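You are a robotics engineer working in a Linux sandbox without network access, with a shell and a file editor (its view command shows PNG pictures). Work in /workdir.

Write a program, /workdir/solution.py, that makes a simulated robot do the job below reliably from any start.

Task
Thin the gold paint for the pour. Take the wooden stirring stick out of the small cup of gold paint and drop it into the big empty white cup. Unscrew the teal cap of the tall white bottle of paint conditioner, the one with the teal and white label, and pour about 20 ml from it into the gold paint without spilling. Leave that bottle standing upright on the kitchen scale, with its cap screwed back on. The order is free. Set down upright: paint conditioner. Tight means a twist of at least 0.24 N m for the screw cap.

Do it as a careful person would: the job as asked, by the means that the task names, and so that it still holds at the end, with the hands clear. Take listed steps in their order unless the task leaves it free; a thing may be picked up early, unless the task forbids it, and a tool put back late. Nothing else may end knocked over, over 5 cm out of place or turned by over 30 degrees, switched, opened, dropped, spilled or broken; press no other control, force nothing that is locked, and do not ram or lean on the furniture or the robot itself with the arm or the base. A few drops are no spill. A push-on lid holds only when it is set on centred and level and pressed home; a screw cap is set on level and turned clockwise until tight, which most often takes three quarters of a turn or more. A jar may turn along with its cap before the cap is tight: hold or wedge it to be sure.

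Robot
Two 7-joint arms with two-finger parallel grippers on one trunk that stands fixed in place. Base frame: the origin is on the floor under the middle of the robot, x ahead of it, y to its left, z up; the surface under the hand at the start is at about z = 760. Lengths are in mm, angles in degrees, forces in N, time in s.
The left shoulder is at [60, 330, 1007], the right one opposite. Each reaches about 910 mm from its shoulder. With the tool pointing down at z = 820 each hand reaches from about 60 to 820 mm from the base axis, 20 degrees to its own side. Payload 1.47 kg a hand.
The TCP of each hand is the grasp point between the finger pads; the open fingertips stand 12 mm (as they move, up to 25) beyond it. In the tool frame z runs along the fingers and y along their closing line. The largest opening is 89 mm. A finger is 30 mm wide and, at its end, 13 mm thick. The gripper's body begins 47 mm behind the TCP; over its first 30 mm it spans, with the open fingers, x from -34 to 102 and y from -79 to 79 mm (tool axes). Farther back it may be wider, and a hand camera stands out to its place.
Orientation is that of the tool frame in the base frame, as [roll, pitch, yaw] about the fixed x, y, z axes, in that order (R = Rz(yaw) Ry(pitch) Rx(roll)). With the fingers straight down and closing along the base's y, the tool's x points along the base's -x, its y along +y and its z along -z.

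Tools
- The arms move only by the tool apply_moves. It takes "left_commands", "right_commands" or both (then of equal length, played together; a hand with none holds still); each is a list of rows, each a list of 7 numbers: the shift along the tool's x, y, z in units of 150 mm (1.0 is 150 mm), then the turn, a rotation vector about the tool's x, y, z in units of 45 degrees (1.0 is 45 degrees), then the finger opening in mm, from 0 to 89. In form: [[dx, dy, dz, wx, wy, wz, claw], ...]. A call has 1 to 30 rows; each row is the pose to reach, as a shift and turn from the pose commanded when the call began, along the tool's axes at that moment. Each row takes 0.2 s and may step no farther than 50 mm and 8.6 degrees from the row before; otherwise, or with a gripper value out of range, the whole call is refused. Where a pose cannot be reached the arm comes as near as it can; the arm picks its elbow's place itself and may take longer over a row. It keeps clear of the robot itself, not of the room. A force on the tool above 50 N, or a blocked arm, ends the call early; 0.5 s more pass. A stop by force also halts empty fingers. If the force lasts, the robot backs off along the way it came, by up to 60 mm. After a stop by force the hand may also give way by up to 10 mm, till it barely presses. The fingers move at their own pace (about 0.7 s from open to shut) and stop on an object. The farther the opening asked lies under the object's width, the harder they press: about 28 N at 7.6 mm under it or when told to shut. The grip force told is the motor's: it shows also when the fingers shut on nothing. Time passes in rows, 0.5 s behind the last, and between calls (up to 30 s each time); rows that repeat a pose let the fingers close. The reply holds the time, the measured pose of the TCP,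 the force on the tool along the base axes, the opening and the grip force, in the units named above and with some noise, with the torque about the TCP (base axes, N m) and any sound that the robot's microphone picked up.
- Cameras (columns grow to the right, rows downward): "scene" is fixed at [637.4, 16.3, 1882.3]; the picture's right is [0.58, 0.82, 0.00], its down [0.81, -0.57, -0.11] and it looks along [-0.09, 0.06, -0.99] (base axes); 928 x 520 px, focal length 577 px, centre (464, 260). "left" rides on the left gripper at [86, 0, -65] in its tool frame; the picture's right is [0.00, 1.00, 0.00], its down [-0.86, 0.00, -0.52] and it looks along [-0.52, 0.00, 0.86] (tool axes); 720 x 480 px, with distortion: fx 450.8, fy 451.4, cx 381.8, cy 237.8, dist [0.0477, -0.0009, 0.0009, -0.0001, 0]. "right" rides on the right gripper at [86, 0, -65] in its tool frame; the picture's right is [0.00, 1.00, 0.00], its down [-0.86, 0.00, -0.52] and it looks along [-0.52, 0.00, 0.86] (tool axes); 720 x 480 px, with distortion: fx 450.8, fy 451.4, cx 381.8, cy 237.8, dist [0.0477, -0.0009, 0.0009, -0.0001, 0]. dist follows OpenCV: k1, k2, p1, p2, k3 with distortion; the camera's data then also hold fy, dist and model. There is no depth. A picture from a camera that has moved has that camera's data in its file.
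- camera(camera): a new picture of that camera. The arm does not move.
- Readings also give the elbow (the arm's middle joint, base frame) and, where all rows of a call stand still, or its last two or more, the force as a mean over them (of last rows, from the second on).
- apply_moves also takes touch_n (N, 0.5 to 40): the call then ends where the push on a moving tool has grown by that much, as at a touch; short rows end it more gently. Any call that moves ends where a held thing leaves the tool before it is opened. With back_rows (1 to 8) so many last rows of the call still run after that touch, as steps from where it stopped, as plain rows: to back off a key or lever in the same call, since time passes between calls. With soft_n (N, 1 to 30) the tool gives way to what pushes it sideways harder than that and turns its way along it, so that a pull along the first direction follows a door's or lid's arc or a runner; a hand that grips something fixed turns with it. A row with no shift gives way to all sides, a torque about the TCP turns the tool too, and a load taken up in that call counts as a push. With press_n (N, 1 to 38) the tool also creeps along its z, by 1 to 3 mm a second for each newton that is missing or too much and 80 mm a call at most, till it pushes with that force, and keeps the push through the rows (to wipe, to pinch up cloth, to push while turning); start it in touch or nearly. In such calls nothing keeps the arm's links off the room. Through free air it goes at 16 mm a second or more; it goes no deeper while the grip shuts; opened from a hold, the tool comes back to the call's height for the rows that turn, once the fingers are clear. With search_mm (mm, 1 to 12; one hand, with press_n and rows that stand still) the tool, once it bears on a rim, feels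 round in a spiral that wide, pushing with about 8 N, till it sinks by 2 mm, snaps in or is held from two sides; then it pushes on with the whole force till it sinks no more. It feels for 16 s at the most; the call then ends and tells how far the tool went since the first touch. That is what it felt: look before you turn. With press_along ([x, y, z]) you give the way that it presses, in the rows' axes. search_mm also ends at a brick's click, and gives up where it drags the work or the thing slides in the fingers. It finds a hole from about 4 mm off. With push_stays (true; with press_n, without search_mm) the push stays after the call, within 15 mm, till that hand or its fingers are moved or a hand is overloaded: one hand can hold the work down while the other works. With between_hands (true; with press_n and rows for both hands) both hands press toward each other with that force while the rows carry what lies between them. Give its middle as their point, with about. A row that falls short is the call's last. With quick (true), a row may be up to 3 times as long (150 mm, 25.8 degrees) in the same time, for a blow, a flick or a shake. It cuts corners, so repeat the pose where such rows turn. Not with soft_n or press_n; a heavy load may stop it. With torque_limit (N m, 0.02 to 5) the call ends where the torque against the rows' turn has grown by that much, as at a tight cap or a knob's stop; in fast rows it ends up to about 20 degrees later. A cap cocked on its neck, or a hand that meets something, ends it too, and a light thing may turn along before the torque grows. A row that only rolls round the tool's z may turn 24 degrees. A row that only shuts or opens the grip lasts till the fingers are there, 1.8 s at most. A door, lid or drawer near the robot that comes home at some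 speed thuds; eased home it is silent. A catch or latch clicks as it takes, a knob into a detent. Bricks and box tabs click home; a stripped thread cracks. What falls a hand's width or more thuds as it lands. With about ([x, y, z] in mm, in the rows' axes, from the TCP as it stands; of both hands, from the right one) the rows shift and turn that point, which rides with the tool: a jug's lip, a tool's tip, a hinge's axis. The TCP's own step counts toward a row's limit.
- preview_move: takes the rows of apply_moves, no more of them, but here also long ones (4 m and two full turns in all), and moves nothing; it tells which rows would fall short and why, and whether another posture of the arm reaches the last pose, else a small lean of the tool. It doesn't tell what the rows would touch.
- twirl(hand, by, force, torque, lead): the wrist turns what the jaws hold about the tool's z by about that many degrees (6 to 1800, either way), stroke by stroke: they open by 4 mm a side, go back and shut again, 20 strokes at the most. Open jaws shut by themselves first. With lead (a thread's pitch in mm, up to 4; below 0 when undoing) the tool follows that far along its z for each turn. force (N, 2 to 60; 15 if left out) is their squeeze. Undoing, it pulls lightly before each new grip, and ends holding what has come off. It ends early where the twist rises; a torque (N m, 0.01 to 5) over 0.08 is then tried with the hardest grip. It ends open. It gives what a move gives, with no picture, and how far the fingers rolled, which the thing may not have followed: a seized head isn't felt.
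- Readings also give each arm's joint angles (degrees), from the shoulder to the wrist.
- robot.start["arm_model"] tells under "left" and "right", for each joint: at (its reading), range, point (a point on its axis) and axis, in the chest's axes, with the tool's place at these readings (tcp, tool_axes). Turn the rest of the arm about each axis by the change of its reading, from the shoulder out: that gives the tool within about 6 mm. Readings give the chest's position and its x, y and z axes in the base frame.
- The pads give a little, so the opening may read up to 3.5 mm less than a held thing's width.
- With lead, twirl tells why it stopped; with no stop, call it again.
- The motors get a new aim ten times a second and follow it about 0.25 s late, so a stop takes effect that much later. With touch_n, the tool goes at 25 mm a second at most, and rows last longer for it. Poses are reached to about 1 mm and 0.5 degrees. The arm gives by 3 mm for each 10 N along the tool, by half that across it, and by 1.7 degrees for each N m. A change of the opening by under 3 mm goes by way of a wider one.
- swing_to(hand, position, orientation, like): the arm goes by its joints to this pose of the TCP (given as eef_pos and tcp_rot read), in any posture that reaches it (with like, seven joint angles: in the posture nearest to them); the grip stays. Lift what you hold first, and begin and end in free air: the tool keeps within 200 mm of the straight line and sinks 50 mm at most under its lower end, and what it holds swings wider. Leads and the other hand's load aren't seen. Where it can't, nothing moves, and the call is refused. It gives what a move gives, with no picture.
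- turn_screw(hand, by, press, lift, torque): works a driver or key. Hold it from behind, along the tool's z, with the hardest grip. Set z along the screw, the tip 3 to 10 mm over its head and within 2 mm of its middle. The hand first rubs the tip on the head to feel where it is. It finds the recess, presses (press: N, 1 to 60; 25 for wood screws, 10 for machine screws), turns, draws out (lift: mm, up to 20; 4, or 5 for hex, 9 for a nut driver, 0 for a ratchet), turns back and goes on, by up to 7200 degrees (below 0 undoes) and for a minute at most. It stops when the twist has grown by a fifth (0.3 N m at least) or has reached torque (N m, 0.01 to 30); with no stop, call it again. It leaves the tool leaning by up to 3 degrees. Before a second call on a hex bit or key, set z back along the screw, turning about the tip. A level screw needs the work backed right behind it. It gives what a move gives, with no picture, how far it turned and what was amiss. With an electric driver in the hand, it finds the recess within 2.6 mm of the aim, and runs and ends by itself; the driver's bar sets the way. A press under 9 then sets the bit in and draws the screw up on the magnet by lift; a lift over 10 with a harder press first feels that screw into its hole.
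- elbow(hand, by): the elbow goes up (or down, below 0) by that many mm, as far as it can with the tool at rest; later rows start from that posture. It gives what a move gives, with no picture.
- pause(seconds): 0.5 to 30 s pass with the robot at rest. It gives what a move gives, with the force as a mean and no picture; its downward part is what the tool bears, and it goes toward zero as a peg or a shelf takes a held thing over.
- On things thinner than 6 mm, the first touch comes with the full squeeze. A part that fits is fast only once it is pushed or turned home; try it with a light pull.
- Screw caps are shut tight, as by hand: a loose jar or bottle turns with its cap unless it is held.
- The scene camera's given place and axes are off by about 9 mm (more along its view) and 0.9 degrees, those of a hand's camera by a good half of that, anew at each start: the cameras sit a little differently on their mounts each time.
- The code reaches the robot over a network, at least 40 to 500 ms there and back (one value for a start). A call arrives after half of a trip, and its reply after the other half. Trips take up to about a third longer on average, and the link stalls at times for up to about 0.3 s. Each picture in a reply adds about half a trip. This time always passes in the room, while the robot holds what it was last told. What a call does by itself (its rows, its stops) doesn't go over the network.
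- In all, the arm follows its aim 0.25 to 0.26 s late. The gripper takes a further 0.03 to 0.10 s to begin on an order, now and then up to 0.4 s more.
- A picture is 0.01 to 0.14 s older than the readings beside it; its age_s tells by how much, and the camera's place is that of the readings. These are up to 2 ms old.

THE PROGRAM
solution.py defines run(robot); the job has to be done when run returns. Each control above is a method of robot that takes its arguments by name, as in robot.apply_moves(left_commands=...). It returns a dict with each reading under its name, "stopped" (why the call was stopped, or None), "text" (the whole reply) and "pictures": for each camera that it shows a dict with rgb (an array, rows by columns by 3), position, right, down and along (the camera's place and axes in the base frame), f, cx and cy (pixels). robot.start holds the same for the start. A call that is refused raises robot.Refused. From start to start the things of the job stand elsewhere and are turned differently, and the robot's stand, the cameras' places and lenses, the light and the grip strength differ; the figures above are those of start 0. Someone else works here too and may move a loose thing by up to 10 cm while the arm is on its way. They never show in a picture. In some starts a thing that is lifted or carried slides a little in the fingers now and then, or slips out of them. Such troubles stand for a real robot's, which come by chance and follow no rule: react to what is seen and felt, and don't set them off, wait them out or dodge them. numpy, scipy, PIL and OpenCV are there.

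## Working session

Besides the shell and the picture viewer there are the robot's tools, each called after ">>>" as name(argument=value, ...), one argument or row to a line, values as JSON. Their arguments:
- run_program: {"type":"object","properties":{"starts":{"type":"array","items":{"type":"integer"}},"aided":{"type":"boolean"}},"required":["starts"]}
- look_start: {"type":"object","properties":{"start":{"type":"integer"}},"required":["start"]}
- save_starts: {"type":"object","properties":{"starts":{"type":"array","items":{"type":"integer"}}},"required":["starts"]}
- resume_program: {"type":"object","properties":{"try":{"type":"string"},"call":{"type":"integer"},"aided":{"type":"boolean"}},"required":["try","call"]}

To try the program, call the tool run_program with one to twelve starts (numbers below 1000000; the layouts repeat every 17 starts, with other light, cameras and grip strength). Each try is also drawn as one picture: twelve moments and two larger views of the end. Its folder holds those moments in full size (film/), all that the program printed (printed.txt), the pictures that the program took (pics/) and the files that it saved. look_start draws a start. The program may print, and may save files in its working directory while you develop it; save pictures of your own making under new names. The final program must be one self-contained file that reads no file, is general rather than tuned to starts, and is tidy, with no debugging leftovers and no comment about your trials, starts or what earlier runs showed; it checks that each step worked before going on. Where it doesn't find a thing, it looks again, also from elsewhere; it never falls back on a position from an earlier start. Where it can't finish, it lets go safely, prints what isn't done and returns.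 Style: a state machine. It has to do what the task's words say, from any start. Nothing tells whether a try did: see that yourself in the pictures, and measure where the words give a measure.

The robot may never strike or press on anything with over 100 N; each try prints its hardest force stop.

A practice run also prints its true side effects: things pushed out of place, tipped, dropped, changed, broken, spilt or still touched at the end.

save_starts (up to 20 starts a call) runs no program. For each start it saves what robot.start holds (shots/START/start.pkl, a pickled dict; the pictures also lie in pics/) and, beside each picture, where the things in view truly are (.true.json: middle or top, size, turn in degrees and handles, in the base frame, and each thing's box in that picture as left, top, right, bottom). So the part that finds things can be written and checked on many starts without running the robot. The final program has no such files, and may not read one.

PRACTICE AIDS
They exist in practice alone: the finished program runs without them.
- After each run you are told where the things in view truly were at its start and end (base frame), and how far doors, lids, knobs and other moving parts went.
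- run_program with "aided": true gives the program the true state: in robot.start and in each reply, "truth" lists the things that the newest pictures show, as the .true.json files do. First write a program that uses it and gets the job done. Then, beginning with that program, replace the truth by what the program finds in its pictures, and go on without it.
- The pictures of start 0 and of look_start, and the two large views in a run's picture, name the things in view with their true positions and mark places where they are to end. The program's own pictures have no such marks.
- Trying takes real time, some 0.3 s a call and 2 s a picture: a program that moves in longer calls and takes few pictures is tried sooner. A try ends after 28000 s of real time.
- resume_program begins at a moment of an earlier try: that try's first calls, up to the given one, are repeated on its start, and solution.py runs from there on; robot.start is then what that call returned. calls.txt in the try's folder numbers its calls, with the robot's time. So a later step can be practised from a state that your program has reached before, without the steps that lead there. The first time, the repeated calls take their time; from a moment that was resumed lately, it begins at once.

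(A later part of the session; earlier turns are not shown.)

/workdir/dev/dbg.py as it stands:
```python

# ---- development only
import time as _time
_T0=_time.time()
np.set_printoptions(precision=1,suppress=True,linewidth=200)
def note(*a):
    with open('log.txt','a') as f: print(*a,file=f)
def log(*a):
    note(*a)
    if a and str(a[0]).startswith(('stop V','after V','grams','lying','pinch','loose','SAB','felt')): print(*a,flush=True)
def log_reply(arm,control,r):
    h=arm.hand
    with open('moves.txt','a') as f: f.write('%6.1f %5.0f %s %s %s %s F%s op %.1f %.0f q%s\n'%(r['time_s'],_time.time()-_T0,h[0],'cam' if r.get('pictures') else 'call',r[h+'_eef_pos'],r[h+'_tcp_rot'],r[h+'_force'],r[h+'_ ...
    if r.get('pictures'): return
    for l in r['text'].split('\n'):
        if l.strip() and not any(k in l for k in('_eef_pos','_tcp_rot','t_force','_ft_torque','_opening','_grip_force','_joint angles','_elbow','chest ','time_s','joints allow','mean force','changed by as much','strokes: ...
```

View /tmp/a.png

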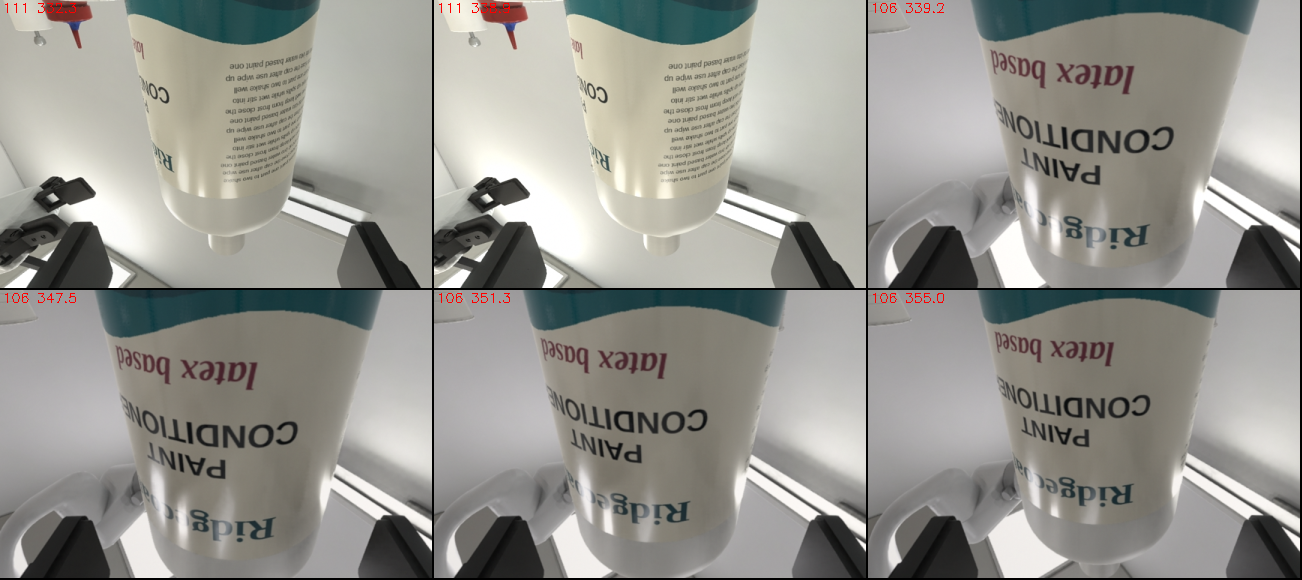

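```bash
cd /workdir; ls; ls dev; wc -l dev/src/*.py; cat dev/mk.py; cat dev/ed.py; cat dev/data.py
```

```text
dev
pics
runs
shots
solution.py
start0
tab.py
base.py
camlib.py
data.py
dbg.py
digits.txt
e1.py
e10.py
e2.py
e3.py
e4.py
e5.py
e6.py
e7.py
e8.py
e9.py
ed.py
faces.pkl
kin.py
lint.py
mk.py
mont.py
mounts.pkl
pm.py
simdose.py
sol.py
src
src_v1
src_v2
t1.py
t10.py
t11.py
t12.py
t2.py
t20.py
t21.py
t22.py
t23.py
t24.py
t25.py
t26.py
t27.py
t3.py
t4.py
t5.py
t6.py
t7.py
t8.py
t9.py
vis1.py
x_a.py
x_b.py
x_c.py
x_cap.py
x_head.py
x_sab.py
   78 dev/src/a_head.py
  504 dev/src/b_vision.py
  248 dev/src/c_arm.py
  717 dev/src/d_job.py
 1547 total
import glob,sys,os
src=''.join(open(f).read() for f in sorted(glob.glob('/workdir/dev/src/*.py')))
dev=src+open('/workdir/dev/dbg.py').read()
open('/workdir/dev/sol.py','w').write(dev)
final=''.join(l for l in src.splitlines(True) if '#DBG' not in l)
if __name__=='__main__':
    out=final if sys.argv[1]=='final' else dev
    for extra in sys.argv[2:]: out+=open(extra).read()
    compile(out,'solution.py','exec'); open('/workdir/solution.py','w').write(out); print(len(out.splitlines()),'lines')
import re
A,B,C,D=['/workdir/dev/src/'+x for x in('a_head.py','b_vision.py','c_arm.py','d_job.py')]
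def sub(f,a,b):
    s=open(f).read(); assert s.count(a)==1,(f,a,s.count(a)); open(f,'w').write(s.replace(a,b))
def method(f,name,new):
    s=open(f).read()
    m=list(re.finditer(r'    def %s\(self.*?(?=\n    def |\n    @|\n    # ----|\n\ndef |\n\nclass |\n\n# ---|\Z)'%name,s,re.S)); assert len(m)==1,name
    open(f,'w').write(s[:m[0].start()]+new+s[m[0].end():])
def function(f,name,new):
    s=open(f).read()
    m=list(re.finditer(r'^def %s\(.*?(?=\n\n\S|\Z)'%name,s,re.S|re.M)); assert len(m)==1,name
    open(f,'w').write(s[:m[0].start()]+new+s[m[0].end():])
import pickle,json,glob,numpy as np,cv2,sys,os,time
np.set_printoptions(precision=1,suppress=True,linewidth=200)
STARTS=sorted(int(os.path.basename(p)) for p in glob.glob('/workdir/shots/*'))
def shot(k):
    s=pickle.load(open(f'/workdir/shots/{k}/start.pkl','rb')); T={}
    for c in('scene','left','right'):
        d=json.load(open(f'/workdir/shots/{k}/pics/000_{c}.true.json'))
        for x in (d['things'] if isinstance(d,dict) else d): T[x['name']]=np.array(x.get('centre',x.get('top')))
    T['screw cap']=T['paint conditioner bottle']+[0,0,104]
    return s,T
def pk(f): return pickle.load(open(f,'rb'))
MOUNTS=pk('/workdir/dev/mounts.pkl')
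def png(f):
    d=json.load(open(f[:-4]+'.json')); d['rgb']=cv2.imread(f)[...,::-1].copy(); return d
def mont(ims,cols,out='/tmp/a.png',sc=1):
    ims=[np.clip(i,0,255).astype(np.uint8) for i in ims]; ims=[np.dstack([i]*3) if i.ndim==2 else i for i in ims]
    h=max(i.shape[0] for i in ims); w=max(i.shape[1] for i in ims)
    ims=[np.pad(i,((0,h-i.shape[0]+2),(0,w-i.shape[1]+2),(0,0))) for i in ims]
    while len(ims)%cols: ims.append(ims[0]*0)
    m=np.vstack([np.hstack(ims[i:i+cols]) for i in range(0,len(ims),cols)])[...,::-1]
    cv2.imwrite(out,cv2.resize(m,None,fx=sc,fy=sc,interpolation=cv2.INTER_AREA if sc<1 else cv2.INTER_CUBIC))
def label(im,t):
    im=np.ascontiguousarray(np.clip(im,0,255).astype(np.uint8)); im=np.dstack([im]*3) if im.ndim==2 else im
    cv2.putText(im,str(t),(2,12),0,0.45,(255,0,0),1); return im

def truth(p,n):
    x=p['truth'][n]; return np.array(x.get('centre',x.get('top')))

import re
def logf(t):
    d=f'/workdir/runs/{t}'
    return d+'/log.txt' if os.path.exists(d+'/log.txt') else d+'/printed.txt'
def pics(t):
    """(time, state, file) for each picture of a try"""
    d=f'/workdir/runs/{t}'
    times=[float(l.split()[1]) for l in open(d+'/calls.txt') if l.split()[3]=='camera']
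    fs=[f for f in sorted(glob.glob(d+'/pics/*.png'),key=lambda f:int(os.path.basename(f).split('_')[0])) if not os.path.basename(f).startswith('000')]
    st=[(float(l.split()[2]),l.split()[1]) for l in open(logf(t)) if l.startswith('== ')]
    out=[]
    for tm,f in zip(times,fs):
        s=[n for a,n in st if a<tm-0.45] or ['?']
        out.append((tm,s[-1],f))
    return out
def mounts(t):
    return {l.split()[1]:np.array(json.loads(l[l.index('['):])) for l in open(logf(t)) if l.startswith('mount')}
def pose_at(t,tm,hand):
    from scipy.spatial.transform import Rotation
    best=None
    for l in open(f'/workdir/runs/{t}/moves.txt'):
        w=l.split()
        if float(w[0])<=tm and w[2]==hand[0]: best=l
    a=re.findall(r'\[[^\]]*\]',best)
    return np.array(json.loads(a[0])),Rotation.from_euler('xyz',json.loads(a[1]),degrees=True).as_matrix()
```

```bash
cd /workdir; cat dev/src/a_head.py dev/src/c_arm.py
```

```text
"""Thin the gold paint: stick into the big cup, 20 ml of conditioner, bottle capped on the scale.

Lengths are in mm and angles in degrees, in the robot's base frame unless said otherwise.
"""
import time
import warnings
from collections import Counter

import cv2
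import numpy as np
from scipy.optimize import least_squares, minimize
from scipy.spatial.transform import Rotation

# The work place and the things in it.
TABLE = 760.0
TABLE_MIDDLE, TABLE_HALF = np.array([640.0, 0.0]), np.array([380.0, 660.0])
PAN = TABLE + 18
BIG_RIM, BIG_RADIUS = TABLE + 118, 44.0
CANVAS = TABLE + 40
GOLD_RIM, GOLD_RADIUS = CANVAS + 58, 26.0
STICK_LENGTH = 114.0
BOTTLE_RADIUS = 43.0
MOUTH_HEIGHT, MOUTH_RADIUS = 219.0, 13.0
CAP_TOP, CAP_RADIUS, CAP_HEIGHT = 222.0, 17.5, 18.0
THREAD_PITCH = 4.0

UP = np.array([0.0, 0.0, 1.0])


# ---------------------------------------------------------------- geometry

def unit(vector):
    return np.asarray(vector, float) / np.linalg.norm(vector)


def turn(axis, angle):
    return Rotation.from_rotvec(unit(axis) * angle, degrees=True).as_matrix()


def frame(z, x):
    """The axes with this z and with x as near as can be to the given one."""
    z = unit(z)
    x = unit(x - z * np.dot(x, z))
    return np.column_stack([x, np.cross(z, x), z])


def heading(azimuth, dip=0.0):
    """The direction with this azimuth that points dip degrees below the level."""
    azimuth, dip = np.radians([azimuth, dip])
    return np.array([np.cos(azimuth) * np.cos(dip), np.sin(azimuth) * np.cos(dip), -np.sin(dip)])


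def bearing(vector):
    return np.degrees(np.arctan2(vector[1], vector[0]))


def angle_between(a, b):
    return np.degrees(np.arctan2(np.linalg.norm(np.cross(a, b)), np.dot(a, b)))


def at_height(point, z):
    return np.array([point[0], point[1], z], float)


def apart(a, b):
    """The level distance of two points."""
    return float(np.hypot(a[0] - b[0], a[1] - b[1]))


def circle(count, axes=np.eye(3)):
    angles = np.arange(count) * 2 * np.pi / count
    return np.outer(np.cos(angles), axes[:, 0]) + np.outer(np.sin(angles), axes[:, 1])


def pointing(azimuth, dip):
    """Tool axes with the fingers along a heading, closing level, the camera on top."""
    return frame(heading(azimuth, dip), heading(azimuth, dip - 90))



# ---------------------------------------------------------------- the arms

CAMERA_PLACE, CAMERA_LEAN = np.array([86.0, 0.0, -65.0]), 31.1
OPEN = 89.0
CLEAR = TABLE + 320  # a tool at this height passes over everything
FROM_ABOVE, FROM_THE_SIDE = (0, 20, 15, 90, 0, 70, 0), (0, 0, -30, 140, 90, 100, 10)
NARROWEST = {"stick": 0.8, "cap": 30.0, "bottle": 81.0}


class Trouble(Exception):
    """A step didn't work."""


class Lost(Trouble):
    """A thing isn't in the fingers, or where it was put."""

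    def __init__(self, thing, how="slipped out of the fingers"):
        super().__init__(f"the {thing} {how}")
        self.thing = thing


def viewing(target, azimuth, dip, distance, above_middle=0.0):
    """The tool's pose from which its camera sees the target along a heading."""
    axes = pointing(azimuth, dip + above_middle - CAMERA_LEAN)
    return target - heading(azimuth, dip) * distance - axes @ CAMERA_PLACE, axes


class Linkage:
    """An arm's joints, to choose postures and to tell what is in reach."""

    def __init__(self, start, hand):
        model = start["arm_model"][hand]
        chest, chest_axes = np.array(start["chest position"]), np.array(start["chest axes"])
        self.zero = np.array(model["at"])
        self.low, self.high = np.array(model["range"]).T
        self.points = np.array(model["point"]) @ chest_axes + chest
        self.axes = np.array(model["axis"]) @ chest_axes
        self.tool = np.array(model["tcp"]) @ chest_axes + chest, (np.array(model["tool_axes"]) @ chest_axes).T

    def forward(self, joints):
        spin, shift, points, axes = np.eye(3), np.zeros(3), [], []
        for point, axis, angle in zip(self.points, self.axes, joints - self.zero):
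            points.append(spin @ point + shift)
            axes.append(spin @ axis)
            step = turn(axis, angle)
            shift, spin = shift + spin @ (point - step @ point), spin @ step
        return spin @ self.tool[0] + shift, spin @ self.tool[1], np.array(points), np.array(axes)

    def solve(self, position, axes, like):
        """Joint angles near the given ones that reach a pose with some room to spare, or None."""
        joints = np.array(like, float)
        low, high = np.maximum(self.low + 5, [-180, -180, -180, 25, -180, -180, -180]), self.high - 5
        for _ in range(120):
            at, at_axes, points, hinges = self.forward(joints)
            miss = np.append((position - at) / 300, Rotation.from_matrix(axes @ at_axes.T).as_rotvec())
            if np.linalg.norm(miss) < 2e-3:
                return joints
            slopes = np.vstack([np.cross(hinges, at - points).T / 300, hinges.T])
            step = slopes.T @ np.linalg.solve(slopes @ slopes.T + 1e-3 * np.eye(6), miss)
            joints = np.clip(joints + np.degrees(step) * min(1, 0.3 / np.abs(step).max()), low, high)
        return None


class Arm:
    """One arm with its gripper and camera. Both arms share the newest readings."""

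    def __init__(self, robot, hand, readings):
        self.robot, self.hand, self.readings = robot, hand, readings
        self.side = 1 if hand == "left" else -1
        self.linkage = Linkage(robot.start, hand)
        self.shoulder = self.linkage.points[0]
        self.mount = np.zeros(6)
        self.claw = OPEN
        self.load = None

    def reading(self, name):
        return np.array(self.readings[f"{self.hand}_{name}"], float)

    @property
    def position(self):
        return self.reading("eef_pos")

    @property
    def axes(self):
        return Rotation.from_euler("xyz", self.reading("tcp_rot"), degrees=True).as_matrix()

    def outwards(self, point):
        return bearing(point - self.shoulder)

    def call(self, control, **arguments):
        try:
            reply = control(**arguments)
        except self.robot.Refused as refusal:
            raise Trouble(f"the robot refused a move ({refusal})") from refusal
        self.readings.update(reply)
        log_reply(self, control, reply)  #DBG
        return reply

    def check_load(self, gone=False):
        if self.load and (gone or self.reading("opening") < NARROWEST[self.load]):
            thing, self.load = self.load, None
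            raise Lost(thing)

    def rest(self, seconds=0.5):
        self.call(self.robot.pause, seconds=seconds)
        self.check_load()

    def look(self, settle=True):
        if settle:
            self.rest()
        return View(self.robot.camera(camera=self.hand)["pictures"][self.hand], self.mount)

    def follow(self, poses, **options):
        """Pass through the poses, one a row. Gives True if a touch that was asked for ended it."""
        origin, axes = self.position, self.axes
        for first in range(0, len(poses), 30):
            part = poses[first:first + 30]
            rows = [[*(axes.T @ (point - origin) / 150).tolist(),
                     *(Rotation.from_matrix(axes.T @ spin).as_rotvec(degrees=True) / 45).tolist(), self.claw]
                    for point, spin in part]
            reply = self.call(self.robot.apply_moves, **{f"{self.hand}_commands": rows}, **options)
            self.check_load("left the tool" in str(reply["stopped"]))
            if reply["stopped"]:
                if "touch_n" in options:
                    return True
                raise Trouble(f"the {self.hand} arm was stopped ({reply['stopped']})")
            origin, axes = part[-1]
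        if np.linalg.norm(self.position - origin) > 15 or angle_between(self.axes[:, 2], axes[:, 2]) > 6:
            raise Trouble(f"the {self.hand} arm fell short of a pose")
        return False

    def line(self, start, end, step, step_turn):
        """Poses along a straight line. A long roll goes the way that the wrist has room for."""
        (origin, axes), (position, goal) = start, end
        lean = angle_between(axes[:, 2], goal[:, 2])
        hinge = np.cross(axes[:, 2], goal[:, 2]) if lean > 1e-3 else UP
        roll = bearing(((turn(hinge, lean) @ axes).T @ goal)[:, 0])
        wrist = -self.side * self.reading("joint angles")[6]
        if abs(wrist + roll) > 165 and abs(roll) > 20:
            roll = min(roll, roll - 360 * np.sign(roll), key=lambda way: abs(wrist + way))
        count = int(max(1, np.ceil(np.linalg.norm(position - origin) / step), np.ceil(np.hypot(lean, roll) / step_turn)))
        return [(origin + (position - origin) * share, turn(hinge, lean * share) @ axes @ turn(UP, roll * share))
                for share in np.arange(1, count + 1) / count]

    def move(self, position, axes=None, step=35, step_turn=7, touch=None):
        goal = np.asarray(position, float), self.axes if axes is None else axes
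        return self.follow(self.line((self.position, self.axes), goal, step, step_turn), **({"touch_n": touch} if touch else {}))

    def carry(self, position, axes=None):
        """Move the bottle in short legs, and feel after each that it still hangs in the fingers."""
        poses = self.line((self.position, self.axes), (position, self.axes if axes is None else axes), 19, 6)
        for first in range(0, len(poses), 2):
            self.follow(poses[first:first + 2])
            if self.reading("force")[2] > -2.5:
                self.rest()
                self.check_load(gone=self.reading("force")[2] > -2.5)

    def place(self, position, axes, step=20, tolerance=0.6):
        """Move, and take out what is left of the error."""
        self.move(position, axes, step)
        for _ in range(3):
            self.rest()
            if np.linalg.norm(self.position - position) < tolerance:
                break
            self.move(position, axes)

    def rise(self, height=CLEAR):
        if self.position[2] < height - 10:
            self.move(at_height(self.position, height))

    def posture(self, position, axes, like=FROM_ABOVE):
        like = np.array(like, float)
        if like[2] > 0:
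            like[0] = -self.side * self.outwards(position) - 10
        return self.linkage.solve(position, axes, like)

    def first_in_reach(self, poses):
        for position, axes in poses:
            if self.posture(position, axes) is not None:
                return position, axes
        raise Trouble(f"a place is out of the {self.hand} arm's reach")

    def swing(self, position, axes, like=FROM_ABOVE):
        """Go to a pose high over the table, in a posture that leaves the joints room."""
        self.rise()
        joints = self.posture(position, axes, like)
        angles = Rotation.from_matrix(axes).as_euler("xyz", degrees=True)
        try:
            reply = self.call(self.robot.swing_to, hand=self.hand, position=position.tolist(), orientation=angles.tolist(),
                              **({} if joints is None else {"like": joints.tolist()}))
        except Trouble:
            self.move(position, axes)
            return
        self.check_load()
        if reply["stopped"]:
            raise Trouble(f"the {self.hand} arm was stopped ({reply['stopped']})")

    def travel(self, position, axes, step=35):
        """Go up, across and down to a pose."""
        self.rise()
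        self.move(at_height(position, max(position[2], CLEAR)), axes, step)
        if position[2] < CLEAR:
            self.move(position, axes, step)

    def open(self, width=OPEN):
        self.claw, self.load = width, None
        self.follow([(self.position, self.axes)])

    def grip(self, thing, least, most):
        self.claw = 0.0
        self.follow([(self.position, self.axes)] * 2)
        if not least < self.reading("opening") < most:
            raise Trouble(f"the fingers didn't close on the {thing}")
        self.load = thing

    def feel_in(self):
        """Feel round, pressing lightly, until the held cap sinks onto what it bears on."""
        self.call(self.robot.apply_moves, **{f"{self.hand}_commands": [[0, 0, 0, 0, 0, 0, self.claw]] * 4},
                  press_n=8, search_mm=4)
        self.check_load()

    def twirl(self, degrees, torque):
        """Turn the cap between the fingers; gives why it stopped and how far it went."""
        self.load = None
        reply = self.call(self.robot.twirl, hand=self.hand, by=degrees, force=30, torque=torque,
                          lead=float(np.copysign(THREAD_PITCH, degrees)))
        self.claw = 0.0 if self.reading("grip_force") > 3 else float(self.reading("opening"))
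        return str(reply["stopped"] or "")

    def park(self):
        self.swing(np.array([330.0, 480.0 * self.side, CLEAR + 40]), pointing(-30 * self.side, 90))

    def calibrate(self):
        """Find how the camera sits, from views of the table that are turned against each other."""
        views = [View(self.robot.start["pictures"][self.hand])]
        for middle in ((520, 260), (600, 180)):
            target = np.array([middle[0], middle[1] * self.side, TABLE])
            for azimuth, dip in ((170, 121), (110, 121), (45, 96)):
                self.swing(*viewing(target, -self.side * azimuth, dip, 420 / np.sin(np.radians(dip))))
                views.append(self.look())
            mount = mount_error(views)
            if mount is not None:
                self.mount = mount
                log("mount", self.hand, mount.round(3).tolist())  #DBG
                return
        raise Trouble(f"the {self.hand} camera couldn't be calibrated")
```

```bash
cd /workdir; cat dev/src/b_vision.py
```

```text
# ---------------------------------------------------------------- pictures

class View:
    """One white-balanced picture with the geometry of the camera that took it."""

    def __init__(self, picture, mount=np.zeros(6)):
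        rgb = np.asarray(picture["rgb"], np.float32)
        pixels = rgb[::4, ::4].reshape(-1, 3)
        pale = pixels[(pixels.min(1) > 0.7 * pixels.max(1)) & (pixels.sum(1) >= np.median(pixels.sum(1)))]
        white = np.median(pale, axis=0) if len(pale) else np.full(3, 190.0)
        self.rgb = rgb * (190 / np.maximum(white, 1)).astype(np.float32)
        self.grey = self.rgb.mean(2)
        self.focal = np.array([picture["f"], picture.get("fy", picture["f"])], float)
        self.centre = np.array([picture["cx"], picture["cy"]], float)
        self.dist = np.array(picture.get("dist", np.zeros(5)), float)
        self.given = (np.array(picture["position"], float),
                      np.column_stack([picture["right"], picture["down"], picture["along"]]))
        self.remount(mount)

    def remount(self, mount):
        """Correct the camera's given pose by a shift and a turn in its own axes."""
        origin, axes = self.given
        self.origin = origin + axes @ mount[:3]
        self.axes = axes @ Rotation.from_rotvec(mount[3:], degrees=True).as_matrix()

    def project(self, points):
        local = (np.asarray(points, float) - self.origin) @ self.axes
        depth = np.maximum(local[..., 2], 1.0)
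        x, y = np.clip(local[..., 0] / depth, -3, 3), np.clip(local[..., 1] / depth, -3, 3)
        k1, k2, p1, p2, k3 = self.dist
        r2 = x * x + y * y
        gain = 1 + r2 * (k1 + r2 * (k2 + r2 * k3))
        bent = np.stack([x * gain + 2 * p1 * x * y + p2 * (r2 + 2 * x * x),
                         y * gain + p1 * (r2 + 2 * y * y) + 2 * p2 * x * y], -1)
        return bent * self.focal + self.centre

    def rays(self, pixels):
        flat = (np.asarray(pixels, float).reshape(-1, 1, 2) - self.centre) / self.focal
        flat = cv2.undistortPoints(flat, np.eye(3), self.dist).reshape(-1, 2)
        rays = np.column_stack([flat, np.ones(len(flat))]) @ self.axes.T
        return rays.reshape(np.shape(pixels)[:-1] + (3,))

    def on_level(self, pixels, z):
        rays = self.rays(pixels)
        return self.origin + rays * ((z - self.origin[2]) / rays[..., 2:])

    def pixel_size(self, point):
        return float(np.linalg.norm(point - self.origin) / self.focal[0])

    def sample(self, points, image=None):
        """The picture's values at a grid of points in space; zero outside the picture."""
        at = self.project(points).astype(np.float32)
        return cv2.remap(self.grey if image is None else image, at[..., 0], at[..., 1], cv2.INTER_LINEAR)


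def level_grid(near, reach, z, step):
    """Points on a level plane, x along the rows: round a point, or else over the whole table."""
    middle, half = (TABLE_MIDDLE, TABLE_HALF) if near is None else (near, (reach, reach))
    x, y = np.meshgrid(middle[0] + np.arange(-half[0], half[0] + step, step),
                       middle[1] + np.arange(-half[1], half[1] + step, step), indexing="ij")
    return np.stack([x, y, np.full_like(x, z)], -1)


def shifted(plan, offset):
    """A plan's values at an offset, in cells, from each of its cells."""
    return cv2.warpAffine(plan, np.float32([[1, 0, -offset[1]], [0, 1, -offset[0]]]), plan.shape[::-1])


def within(point, near, reach):
    if near is None:
        return bool(np.all(np.abs(point[:2] - TABLE_MIDDLE) < TABLE_HALF))
    return apart(point, near) < reach


def mount_error(views):
    """How a hand camera really sits, from the marks on the table in several of its views."""
    sift = cv2.SIFT_create(2500, contrastThreshold=0.012)
    marks = []
    for view in views:
        view.remount(np.zeros(6))
        points, looks = sift.detectAndCompute(np.clip(view.grey, 0, 255).astype(np.uint8), None)
        if len(points) > 20:
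            marks.append((view, np.array([point.pt for point in points]), looks))
    pairs = []
    for k, (one, spots, looks) in enumerate(marks):
        for other, other_spots, other_looks in marks[:k]:
            same = np.array([(a.queryIdx, a.trainIdx) for a, b in cv2.BFMatcher().knnMatch(looks, other_looks, k=2)
                             if a.distance < 0.8 * b.distance], int).reshape(-1, 2)
            if len(same):
                a, b = spots[same[:, 0]], other_spots[same[:, 1]]
                close = np.linalg.norm(one.on_level(a, TABLE) - other.on_level(b, TABLE), axis=1) < 40
                if close.any():
                    pairs.append((one, a[close], other, b[close]))
    if len(pairs) < 3:
        return None

    def misses(mount):
        for view in views:
            view.remount(mount)
        gaps = [(one.on_level(a, TABLE) - other.on_level(b, TABLE))[:, :2].ravel() for one, a, other, b in pairs]
        return np.concatenate(gaps + [mount / [10, 10, 10, 1, 1, 1]])

    mount = np.zeros(6)
    for scale in (4.0, 1.5, 0.6):
        mount = least_squares(misses, mount, loss="cauchy", f_scale=scale, x_scale=[1, 1, 1, 0.1, 0.1, 0.1]).x
    agreeing = np.linalg.norm(misses(mount).reshape(-1, 2), axis=1) < 1.2
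    return mount if agreeing.sum() > 80 else None


# ---------------------------------------------------------------- finding things

OUTLINE = circle(36)[:, :2].T


def teal(view, glare=False):
    """Teal pixels; with glare, also the paler ones that a shiny cap shows from close by."""
    red, green, blue = cv2.split(cv2.GaussianBlur(view.rgb, (0, 0), 1.5 if glare else 0.7))
    strong = (red < (0.87 if glare else 0.74) * green) & (green - red > 8)
    if glare:
        strong |= (green - red > 7) & (blue - red > 11) & (green < 120)
    return strong & (green < 160) & (blue > 0.88 * green) & (blue < 1.35 * green)


def gold(view):
    red, green, blue = cv2.split(cv2.GaussianBlur(view.rgb, (0, 0), 0.7))
    return (blue < 0.62 * red) & (red - blue > 22) & (green > 0.62 * red) & (green < 0.97 * red)


def blobs(mask, least):
    """Each patch of a mask as (middle, how far it reaches in each outline direction, area)."""
    for contour in cv2.findContours(mask.astype(np.uint8), cv2.RETR_EXTERNAL, cv2.CHAIN_APPROX_SIMPLE)[0]:
        area = cv2.contourArea(contour)
        if area >= least:
            points = contour[:, 0].astype(float)
            yield (points.min(0) + points.max(0)) / 2, (points @ OUTLINE).max(0) + 0.4, area


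def fit_outline(patches, shape, guess, prior=lambda numbers: []):
    """Fit the convex outline of shape(numbers) to (view, extent) patches: the numbers, the miss in pixels."""
    def misses(numbers):
        points, blur = shape(numbers[:-1]), numbers[-1]
        gaps = [(view.project(points) @ OUTLINE).max(0) - extent - blur for view, extent in patches]
        return np.concatenate(gaps + [prior(numbers), [blur - 0.5]])

    numbers = np.append(guess, 0.5)
    for loss in ("soft_l1", "cauchy"):
        numbers = least_squares(misses, numbers, loss=loss, max_nfev=40).x
    return numbers[:-1], float(np.percentile(np.abs(misses(numbers)), 75) + 0.25 * abs(numbers[-1] - 0.5))


def find_round(view, mask, shape, z, near, reach, slack):
    """The place at height z where a shape best fills a patch of the mask, or None."""
    best, best_miss = None, slack
    radius = np.ptp(shape[:, 0]) / 2
    for middle, extent, area in blobs(mask, 25):
        guess = view.on_level(middle, z + shape[:, 2].mean())
        size = radius / view.pixel_size(guess)
        if not within(guess, near, reach) or not 0.45 < area / (np.pi * size ** 2) < 3:
            continue
        place, miss = fit_outline([(view, extent)], lambda xy: shape + at_height(xy, z), guess[:2])
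        if miss / (size + 8) < best_miss:
            best, best_miss = at_height(place, z), miss / (size + 8)
    find_round.miss = best_miss  #DBG
    return best


def cap_shape(axes=np.eye(3)):
    """The cap's two edges, about the middle of its top."""
    edge = circle(48, axes) * CAP_RADIUS
    return np.vstack([edge, edge - axes[:, 2] * CAP_HEIGHT])


def find_cap(view, near=None, reach=150, top=TABLE + CAP_TOP):
    for glare in (False, True):
        place = find_round(view, teal(view, glare), cap_shape(), top, near, reach, 0.06)
        if place is not None:
            return place
    return None


def fit_cap(view, near):
    """The middle of the top of a cap that is seen from close by, with its height taken from its size."""
    patches = list(blobs(teal(view, glare=True), 300))
    if not patches:
        return None
    middle, extent, _ = min(patches, key=lambda patch: np.linalg.norm(patch[0] - view.project(near)))
    return fit_outline([(view, extent)], lambda place: cap_shape() + place, view.on_level(middle, near[2]))[0]


def shows_hollow(view, top):
    """Whether a cap lies upside down: its middle is then much darker than its edge."""
    edge, middle = (np.median(view.sample(top + circle(40)[None] * radius)) for radius in (CAP_RADIUS - 1.5, 11))
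    shows_hollow.d = middle / edge  #DBG
    return middle < 0.62 * edge


def find_gold_cup(view, near=None, reach=150):
    """The middle of the rim of the small cup that is gold inside."""
    mask = cv2.morphologyEx(gold(view).astype(np.uint8), cv2.MORPH_CLOSE, np.ones((3, 3), np.uint8))
    return find_round(view, mask, circle(48) * (GOLD_RADIUS - 1.5), GOLD_RIM, near, reach, 0.09)


def find_big_cup(view, near=None, reach=150):
    """The middle of the big cup's rim: a light ring with a darker inside."""
    step = 2.0
    grid = level_grid(near, reach + BIG_RADIUS + 10, BIG_RIM, step)
    blur = max(0.5, 1.0 / view.pixel_size(grid.mean((0, 1))))
    plan = view.sample(grid, cv2.GaussianBlur(view.grey, (0, 0), blur))
    margin = int((BIG_RADIUS + 10) / step)
    inner, score = np.s_[margin:-margin, margin:-margin], 0
    for way in circle(40):
        rim, inside, deep, outside = (shifted(plan, way * (BIG_RADIUS + d) / step)[inner] for d in (0, -5.5, -14, 6))
        score = score + (np.tanh((rim - inside) / 6) + 0.5 * np.tanh((rim - deep) / 14)
                         + 0.5 * np.tanh((rim - outside) / 6)) * (deep > 25) / 80
    best = np.unravel_index(np.argmax(score), score.shape)
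    find_big_cup.score = score  #DBG
    return grid[inner][best] if score[best] > 0.64 else None


def scale_pattern(x, y):
    """How light the scale is at these places from its display's middle; x leads to the pan."""
    edge = np.hypot(np.maximum(np.abs(x - 86) - 94, 0), np.maximum(np.abs(y) - 69, 0)) - 16
    shade = np.where(edge < 0, 1.0, 0.8 + 0.013 * np.minimum(edge, 12))
    shade[(np.abs(x) < 12) & (np.abs(y) < 30)] = 0.66
    shade[np.hypot(x, y + 55) < 9] = 0.35
    return shade.astype(np.float32)


def likeness(a, b):
    a, b = a - a.mean(), b - b.mean()
    return float((a * b).sum() / np.sqrt((a * a).sum() * (b * b).sum() + 1e-6))


def on_scale(scale, x, y):
    """Points on the scale's top; a scale is (x and y of its display, azimuth towards its pan)."""
    return (at_height(scale, PAN) + np.multiply.outer(x, heading(scale[2]))
            + np.multiply.outer(y, heading(scale[2] + 90)))


def fit_display(view, scale):
    """Refine a scale's place by its display and button; None if they aren't there."""
    x, y = np.meshgrid(np.arange(-19, 19.1, 0.5), np.arange(-72, 37.1, 0.5), indexing="ij")
    sharp = max(1.0, view.pixel_size(at_height(scale, PAN)))
    inked = (np.abs(x) < 11) & (np.abs(y) < 26) | (np.hypot(x, y + 55) < 6)
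    for blur in (3.0, sharp):
        pattern = cv2.GaussianBlur(scale_pattern(x, y), (0, 0), blur / 0.5)

        def unlike(place):
            seen = cv2.GaussianBlur(view.sample(on_scale(place, x, y)), (0, 0), blur / 0.6)
            keep = ~inked if blur < 1.5 else np.ones_like(inked)
            return -likeness(seen[keep], pattern[keep])

        start = scale + np.vstack([np.zeros(3), blur * np.eye(3)])
        fit = minimize(unlike, scale, method="Nelder-Mead", options={"initial_simplex": start, "xatol": 0.05, "fatol": 1})
        scale = fit.x
    fit_display.score = -fit.fun  #DBG
    return scale if fit.fun < -0.7 else None


def find_scale(view, near=None, reach=150):
    step, half = 2.5, 28
    grid = level_grid(near, reach + half * step, PAN, step)
    plan = view.sample(grid, cv2.GaussianBlur(view.grey, (0, 0), max(0.5, 1.2 / view.pixel_size(grid.mean((0, 1))))))
    plan[::2, ::2] += 4  # blank parts of the plan would match anything
    x, y = np.meshgrid(*[np.arange(-half, half + 1) * step] * 2, indexing="ij")
    matches = []
    for azimuth in range(-180, 180, 10):
        cos, sin = heading(azimuth)[:2]
        pattern = cv2.GaussianBlur(scale_pattern(x * cos + y * sin + 20, y * cos - x * sin - 15), (0, 0), 0.8)
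        score = cv2.matchTemplate(plan, pattern, cv2.TM_CCOEFF_NORMED)
        row, column = np.unravel_index(np.argmax(score), score.shape)
        display = on_scale(np.append(grid[row + half, column + half, :2], azimuth), -20, 15)
        matches.append((score[row, column], np.append(display[:2], azimuth)))
    matches.sort(key=lambda match: -match[0])
    find_scale.m = [m[0] for m in matches[:6]]  #DBG
    for _, guess in matches[:3]:
        scale = fit_display(view, guess)
        if scale is not None:
            return scale
    return None


DIGITS = """
    ...    |     ..    |    ....   |    ...    |       ..  |  ........ |     ...   |  .......  |    ....   |     ..    |
   ++##+.  |   .+##.   |  .+####+. |  .+####+. |     .+#+. | .+######+.|   .+###+  | +########+|  .+####+. |  .+###+.  |
  +##+###. |  .####+   | .+######+ | .#######+ |     +###+ | .###+++++.|  +######+ | +########+| .###++##+.| .###+###. |
 .##+..+#+.| .+#+##+   | +##+..+##.| +##...+##.|    .####. | .##.      | .##+..+#+.|       .##.| +##.  +##.| +##. .+#+.|
 .##.  .##.| .+..##+   | .++   .##.| .+.   .##.|   .+#+##+ | .##.      | +#+.   .. |       +#+ | +##.  .##.|.+#+   .##.|
 +#+.  .##+|    .##+   |       +##.|       +##.|   +#+.##. | .##.....  | +#+. ..   |      .##. | .##.  +##.|.+#+   .##+|
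 +#+   .##+|    .##+   |      .##+.|    ..+##+ |  .#+..##. | .#######. |.+#+++#++. |     .##+  | .+#+++##+ |.+#+.  .##+|
 +#+   .+#+|    .##+   |     .+##. |    +###+  | .+#. .##. | .###++###.|.####+###+ |     +##.  |  .#####+. | +##+..+##+|
 +#+   .+#+|    .##+   |    .###.  |    .+###+ | +#+  .##. | .+..  .##+|.###. .+##.|    .##+   | .+#+.++#+.| .+#######+|
.+#+   .##+|    .##+   |   .##+.   |       +##.|.##....##+.|       .+#+|.+#+   .##.|    +##.   | +#+.  .##+|  .++++.##+|
.+#+.  .##.|    .##+   |  .##+.    |  .    .##+|.#########+|        +#+|.+#+   .##+|    ##+    |.+#+   .+#+|       .##.|
 .##.  .##.|    .+#+   | .##+.     |.+#+   .##+|.++++++###+| .++   .##+| +#+.  .##.|   .##+    |.+#+   .##+| ...   +##.|
 .+#+..+#+ |  ...##+...| +##+......| +##+..+##.|      .##+ | +##+..+##.| .##+..+##.|   +##.    | +##. .+##.| .##+..##+ |
  .#####+. | .+#######+|.+########+| .+######+ |      .+#. | .+######+ |  +######. |   +##.    | .+##++##+.| .+#####+. |
   .++++.  | .++++++++.| +++++++++.|  .+++++.  |       ++. |  ..++++.  |   .++++.  |   .++     |  .+++++.  |  .+++++.  |
"""


def read_display(view, scale):
    """The grams that the scale shows, if it plainly shows three digits."""
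    x, y = np.meshgrid(np.arange(12, -12, -0.25), np.arange(30, -30, -0.25), indexing="ij")
    face = view.sample(on_scale(scale, x, y))
    rows = [row.split("|") for row in DIGITS.strip("\n").split("\n")]
    glyphs = [cv2.resize(np.float32([[-" .+#".index(mark) for mark in row[digit]] for row in rows]), None, fx=4, fy=4)
              for digit in range(10)]
    grams = 0
    for left in (11, 55, 100):
        cell = face[3:75, left:left + 55]
        scores = [cv2.matchTemplate(cell, glyph, cv2.TM_CCOEFF_NORMED).max() for glyph in glyphs]
        read_display.d = getattr(read_display, "d", [])[-2:] + [np.sort(scores)[-2:].round(2).tolist()]  #DBG
        if max(scores) < 0.85:
            return None
        grams = 10 * grams + int(np.argmax(scores))
    return grams


def find_cap_from_below(view, near):
    """The foot of the capped bottle, roughly, from its cap as seen from below its shoulder."""
    places = []
    for middle, extent, area in blobs(teal(view, glare=True), 120):
        if unit(view.rays(middle))[2] > 0.3:
            front = view.on_level(middle, near[2] + CAP_TOP - 11)
            place = at_height(front + 13 * heading(bearing(front - view.origin)), near[2])
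            if apart(place, near) < 150 and 15 < (extent[0] + extent[18]) * view.pixel_size(front) < 42:
                places.append((area, place))
    return max(places, key=lambda place: place[0])[1] if places else None


def find_bottle_sides(view, guess):
    """The foot of the bottle's axis, from its two upright edges, within a few mm of a guess."""
    distance, ahead = apart(guess, view.origin), bearing(guess - view.origin)
    azimuths = ahead + np.arange(-40, 40, 0.05)
    ring = np.column_stack([np.cos(np.radians(azimuths)), np.sin(np.radians(azimuths)), 0 * azimuths])
    heights = np.linspace(view.origin[2] + 0.1 * distance, guess[2] + 135, 60)
    wall = at_height(view.origin, 0) + ring * distance + heights[:, None, None] * UP
    colours = cv2.GaussianBlur(view.sample(wall, view.rgb), (0, 0), sigmaX=2, sigmaY=1)
    change = np.roll(colours, -2, 1) - np.roll(colours, 2, 1)
    edges = np.log1p(np.linalg.norm(change, axis=2) / 2).mean(0)

    def outermost(at, outwards):
        return np.interp(at, azimuths, edges) - 0.7 * np.interp(at + 0.45 * outwards, azimuths, edges)

    way, far = np.meshgrid(ahead + np.arange(-3, 3, 0.025), distance + np.arange(-12, 12, 0.25))
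    half = np.degrees(np.arcsin(np.minimum(BOTTLE_RADIUS / far, 1)))
    one, other = outermost(way - half, -1), outermost(way + half, 1)
    best = np.unravel_index(np.argmax(one + other - ((far - distance) / 12) ** 2), way.shape)
    find_bottle_sides.d = edges, guess, one[best], other[best]  #DBG
    if min(one[best], other[best]) < 0.4:
        return None
    return at_height(view.origin + far[best] * heading(way[best]), guess[2])


def wood(view, around):
    """Bare wood: warmer than the white things round a point, paler than the paint."""
    white = np.median(view.sample(level_grid(around, 70, around[2], 4), view.rgb).reshape(-1, 3), axis=0)
    red, green, blue = cv2.split(cv2.GaussianBlur(view.rgb / np.maximum(white, 1), (0, 0), 0.8))
    mask = (blue < 0.89 * red) & (blue > 0.63 * red) & (green < red) & (green > 0.85 * red) & (red > 0.45)
    size = int(np.clip(3.0 / view.pixel_size(around), 2, 9))
    return cv2.morphologyEx(mask.astype(np.uint8), cv2.MORPH_OPEN,
                            cv2.getStructuringElement(cv2.MORPH_ELLIPSE, (size | 1, size | 1)))


def stick_shape(numbers):
    """The bare part of the stick: its top, the azimuth that it leans to, its slope and its length."""
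    along, across = heading(numbers[3], -numbers[4]), heading(numbers[3] + 90)
    plate = [(0, 0), (0.5, 2), (0.5, -2), (2, 4), (2, -4), (5, 5), (5, -5), (numbers[5], 5), (numbers[5], -5)]
    face = np.array([numbers[:3] - along * down + across * side for down, side in plate])
    return np.vstack([face + np.cross(along, across), face - np.cross(along, across)])


def find_stick(views, cup):
    """The top of the stick that leans in the gold cup, and the direction up along it; or None."""
    patches, leans = [], []
    for view in views:
        near = [(area, extent, view.on_level(middle, cup[2] + 20)) for middle, extent, area in blobs(wood(view, cup), 120)]
        near = [patch for patch in near if apart(patch[2], cup) < 60]
        if not near:
            return None
        _, extent, middle = max(near, key=lambda patch: patch[0])
        patches.append((view, extent))
        leans.append(middle - cup)
    lean = bearing(np.mean(leans, axis=0))

    def rests_on_rim(numbers):
        along = heading(numbers[3], -numbers[4])
        contact = numbers[:3] - along * (numbers[2] - cup[2]) / along[2]
        return [apart(contact, cup) - (GOLD_RADIUS - 2), (numbers[4] - 56) / 4]

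    guess = np.append(cup + 48 * heading(lean) + 41 * UP, [lean, 56, 55])
    numbers, miss = fit_outline(patches, stick_shape, guess, rests_on_rim)
    find_stick.d = numbers, miss  #DBG
    return (numbers[:3], heading(numbers[3], -numbers[4])) if miss < 3 else None


def find_lying_stick(view, near=None, reach=60, before=None):
    """A warm bar that wasn't in the view before: its middle and the way to its bare end; or None."""
    step = 2.0
    grid = level_grid(near, reach + STICK_LENGTH / 2, PAN, step)

    def warmth(seen):
        red, _, blue = cv2.split(cv2.GaussianBlur(seen.rgb, (0, 0), max(0.5, 1.2 / seen.pixel_size(grid.mean((0, 1))))))
        return seen.sample(grid, np.clip((red - blue) / (red + 20), 0, 1))

    plan = warmth(view) - (0 if before is None else warmth(before))
    best, best_score = None, 0.55
    find_lying_stick.s = 0  #DBG
    for azimuth in range(0, 180, 4):
        along, across = heading(azimuth) / step, heading(azimuth + 90) / step
        ridge = np.tanh((plan - np.maximum(shifted(plan, 10 * across), shifted(plan, -10 * across))) / 0.06)
        score = sum(shifted(ridge, far * along) for far in np.linspace(-52, 52, 14)) / 14
        cell = np.unravel_index(np.argmax(score), score.shape)
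        find_lying_stick.s = max(find_lying_stick.s, score[cell])  #DBG
        if score[cell] > best_score:
            painted = sum(np.sign(far) * shifted(plan, far * along)[cell] for far in (-45, -35, -25, 25, 35, 45))
            best, best_score = (grid[cell], heading(azimuth + 180 * (painted > 0))), score[cell]
    return best


def gold_wall_radius(z):
    return GOLD_RADIUS - 0.5 - 0.13 * (GOLD_RIM - z)


def gold_volume(low, high):
    """The ml between two levels in the gold cup."""
    return np.pi * gold_wall_radius((low + high) / 2) ** 2 * (high - low) / 1000


def far_wall(view, cup):
    """The inside of the gold cup's far wall, unrolled: heights from the top down, and colours."""
    heights = np.arange(GOLD_RIM - 3, CANVAS + 18, -0.25)
    ways = np.array([heading(bearing(cup - view.origin) + side) for side in np.arange(-70, 70.1)])
    wall = at_height(cup, 0) + ways * gold_wall_radius(heights)[:, None, None] + heights[:, None, None] * UP
    return heights, view.sample(wall, view.rgb)


def paint_level(view, cup):
    """The height at which the dark wall ends and the lighter paint begins."""
    heights, colours = far_wall(view, cup)
    light = np.log(cv2.GaussianBlur(colours[..., 0] + colours[..., 1], (0, 0), 2) + 10)
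    rise = np.clip(light[10:] - light[:-10], -0.1, 0.3)
    rise = cv2.GaussianBlur(rise.mean(1), (0, 0), 2).ravel()
    paint_level.d = heights[5:-5], rise  #DBG
    return float(heights[5 + np.argmax(rise)])


def stream_width(view, cup):
    """How many mm of the far wall's top the white stream hides."""
    _, colours = far_wall(view, cup)
    blue = colours[8:28, :, 2]
    wall = np.median(blue, axis=1, keepdims=True)
    cover = np.clip((blue - wall - 12) / 100, 0, 1)
    return float(cover.sum(1).mean() * np.radians(GOLD_RADIUS))


def white_area(view, cup):
    """How many square mm of the gold cup's opening show white."""
    grid = level_grid(cup, GOLD_RADIUS, cup[2], 0.4)
    inside = np.linalg.norm(grid - cup, axis=2) < GOLD_RADIUS - 4
    red, _, blue = view.sample(grid, cv2.GaussianBlur(view.rgb, (0, 0), 0.6))[inside].T
    return float(np.clip((blue / np.maximum(red, 1) - 0.62) / 0.2, 0, 1).sum() * 0.4 ** 2)


def find_mouth(view, near, axis, spans, least=0.7):
    """The middle of the bottle's open mouth, a dark hole in a light lip, within near +- each of the spans."""
    ring = circle(40, frame(axis, np.cross(axis, view.origin - near)))
    image = cv2.GaussianBlur(view.grey, (0, 0), 0.7)
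    for share in (1.0, 0.12, 0.03):
        steps = np.meshgrid(*[np.linspace(-1, 1, count) for count in (31, 31, 7)[:len(spans)]])
        places = near + np.stack(steps, -1).reshape(-1, len(spans)) @ (np.array(spans) * share)
        lip, hole, deep = (view.sample(places[:, None] + ring * (MOUTH_RADIUS + d), image) for d in (0.6, -1.0, -3.0))
        score = (np.tanh((lip - hole) / 25) + np.tanh((lip - deep) / 40)).mean(1) / 2
        near = places[np.argmax(score)]
    find_mouth.s = score.max()  #DBG
    return near if score.max() > least else None


def find_held_cap(view, position, axes):
    """The cap between the fingers: the middle of its top and its axis, in the tool's axes; or None."""
    def cap_axes(numbers):
        return Rotation.from_rotvec([0, numbers[3], 0], degrees=True).as_matrix() @ frame(-UP, np.array([1.0, 0, 0]))

    def shape(numbers):
        return position + (numbers[:3] + cap_shape(cap_axes(numbers))) @ axes.T

    patches = [patch for patch in blobs(teal(view, glare=True), 4000) if np.linalg.norm(patch[0] - view.project(position)) < 110]
    if not patches:
        return None
    extent = max(patches, key=lambda patch: patch[2])[1]
    numbers, miss = fit_outline([(view, extent)], shape, np.array([0, 0, -3.0, 0]), lambda numbers: [numbers[3] / 4])
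    find_held_cap.d = numbers, miss  #DBG
    return (numbers[:3], cap_axes(numbers)[:, 2]) if miss < 5 else None


def holds_stick(view, rim):
    """Whether wood or paint shows inside the big cup."""
    inside = view.sample(rim + circle(240) * np.linspace(1, BIG_RADIUS - 5, 40)[:, None, None], view.rgb)
    red, blue = inside[..., 0], inside[..., 2]
    warm = (blue < 0.84 * red) & (red - blue > 12)
    holds_stick.d = warm.mean()  #DBG
    return warm.mean() > 0.003
```

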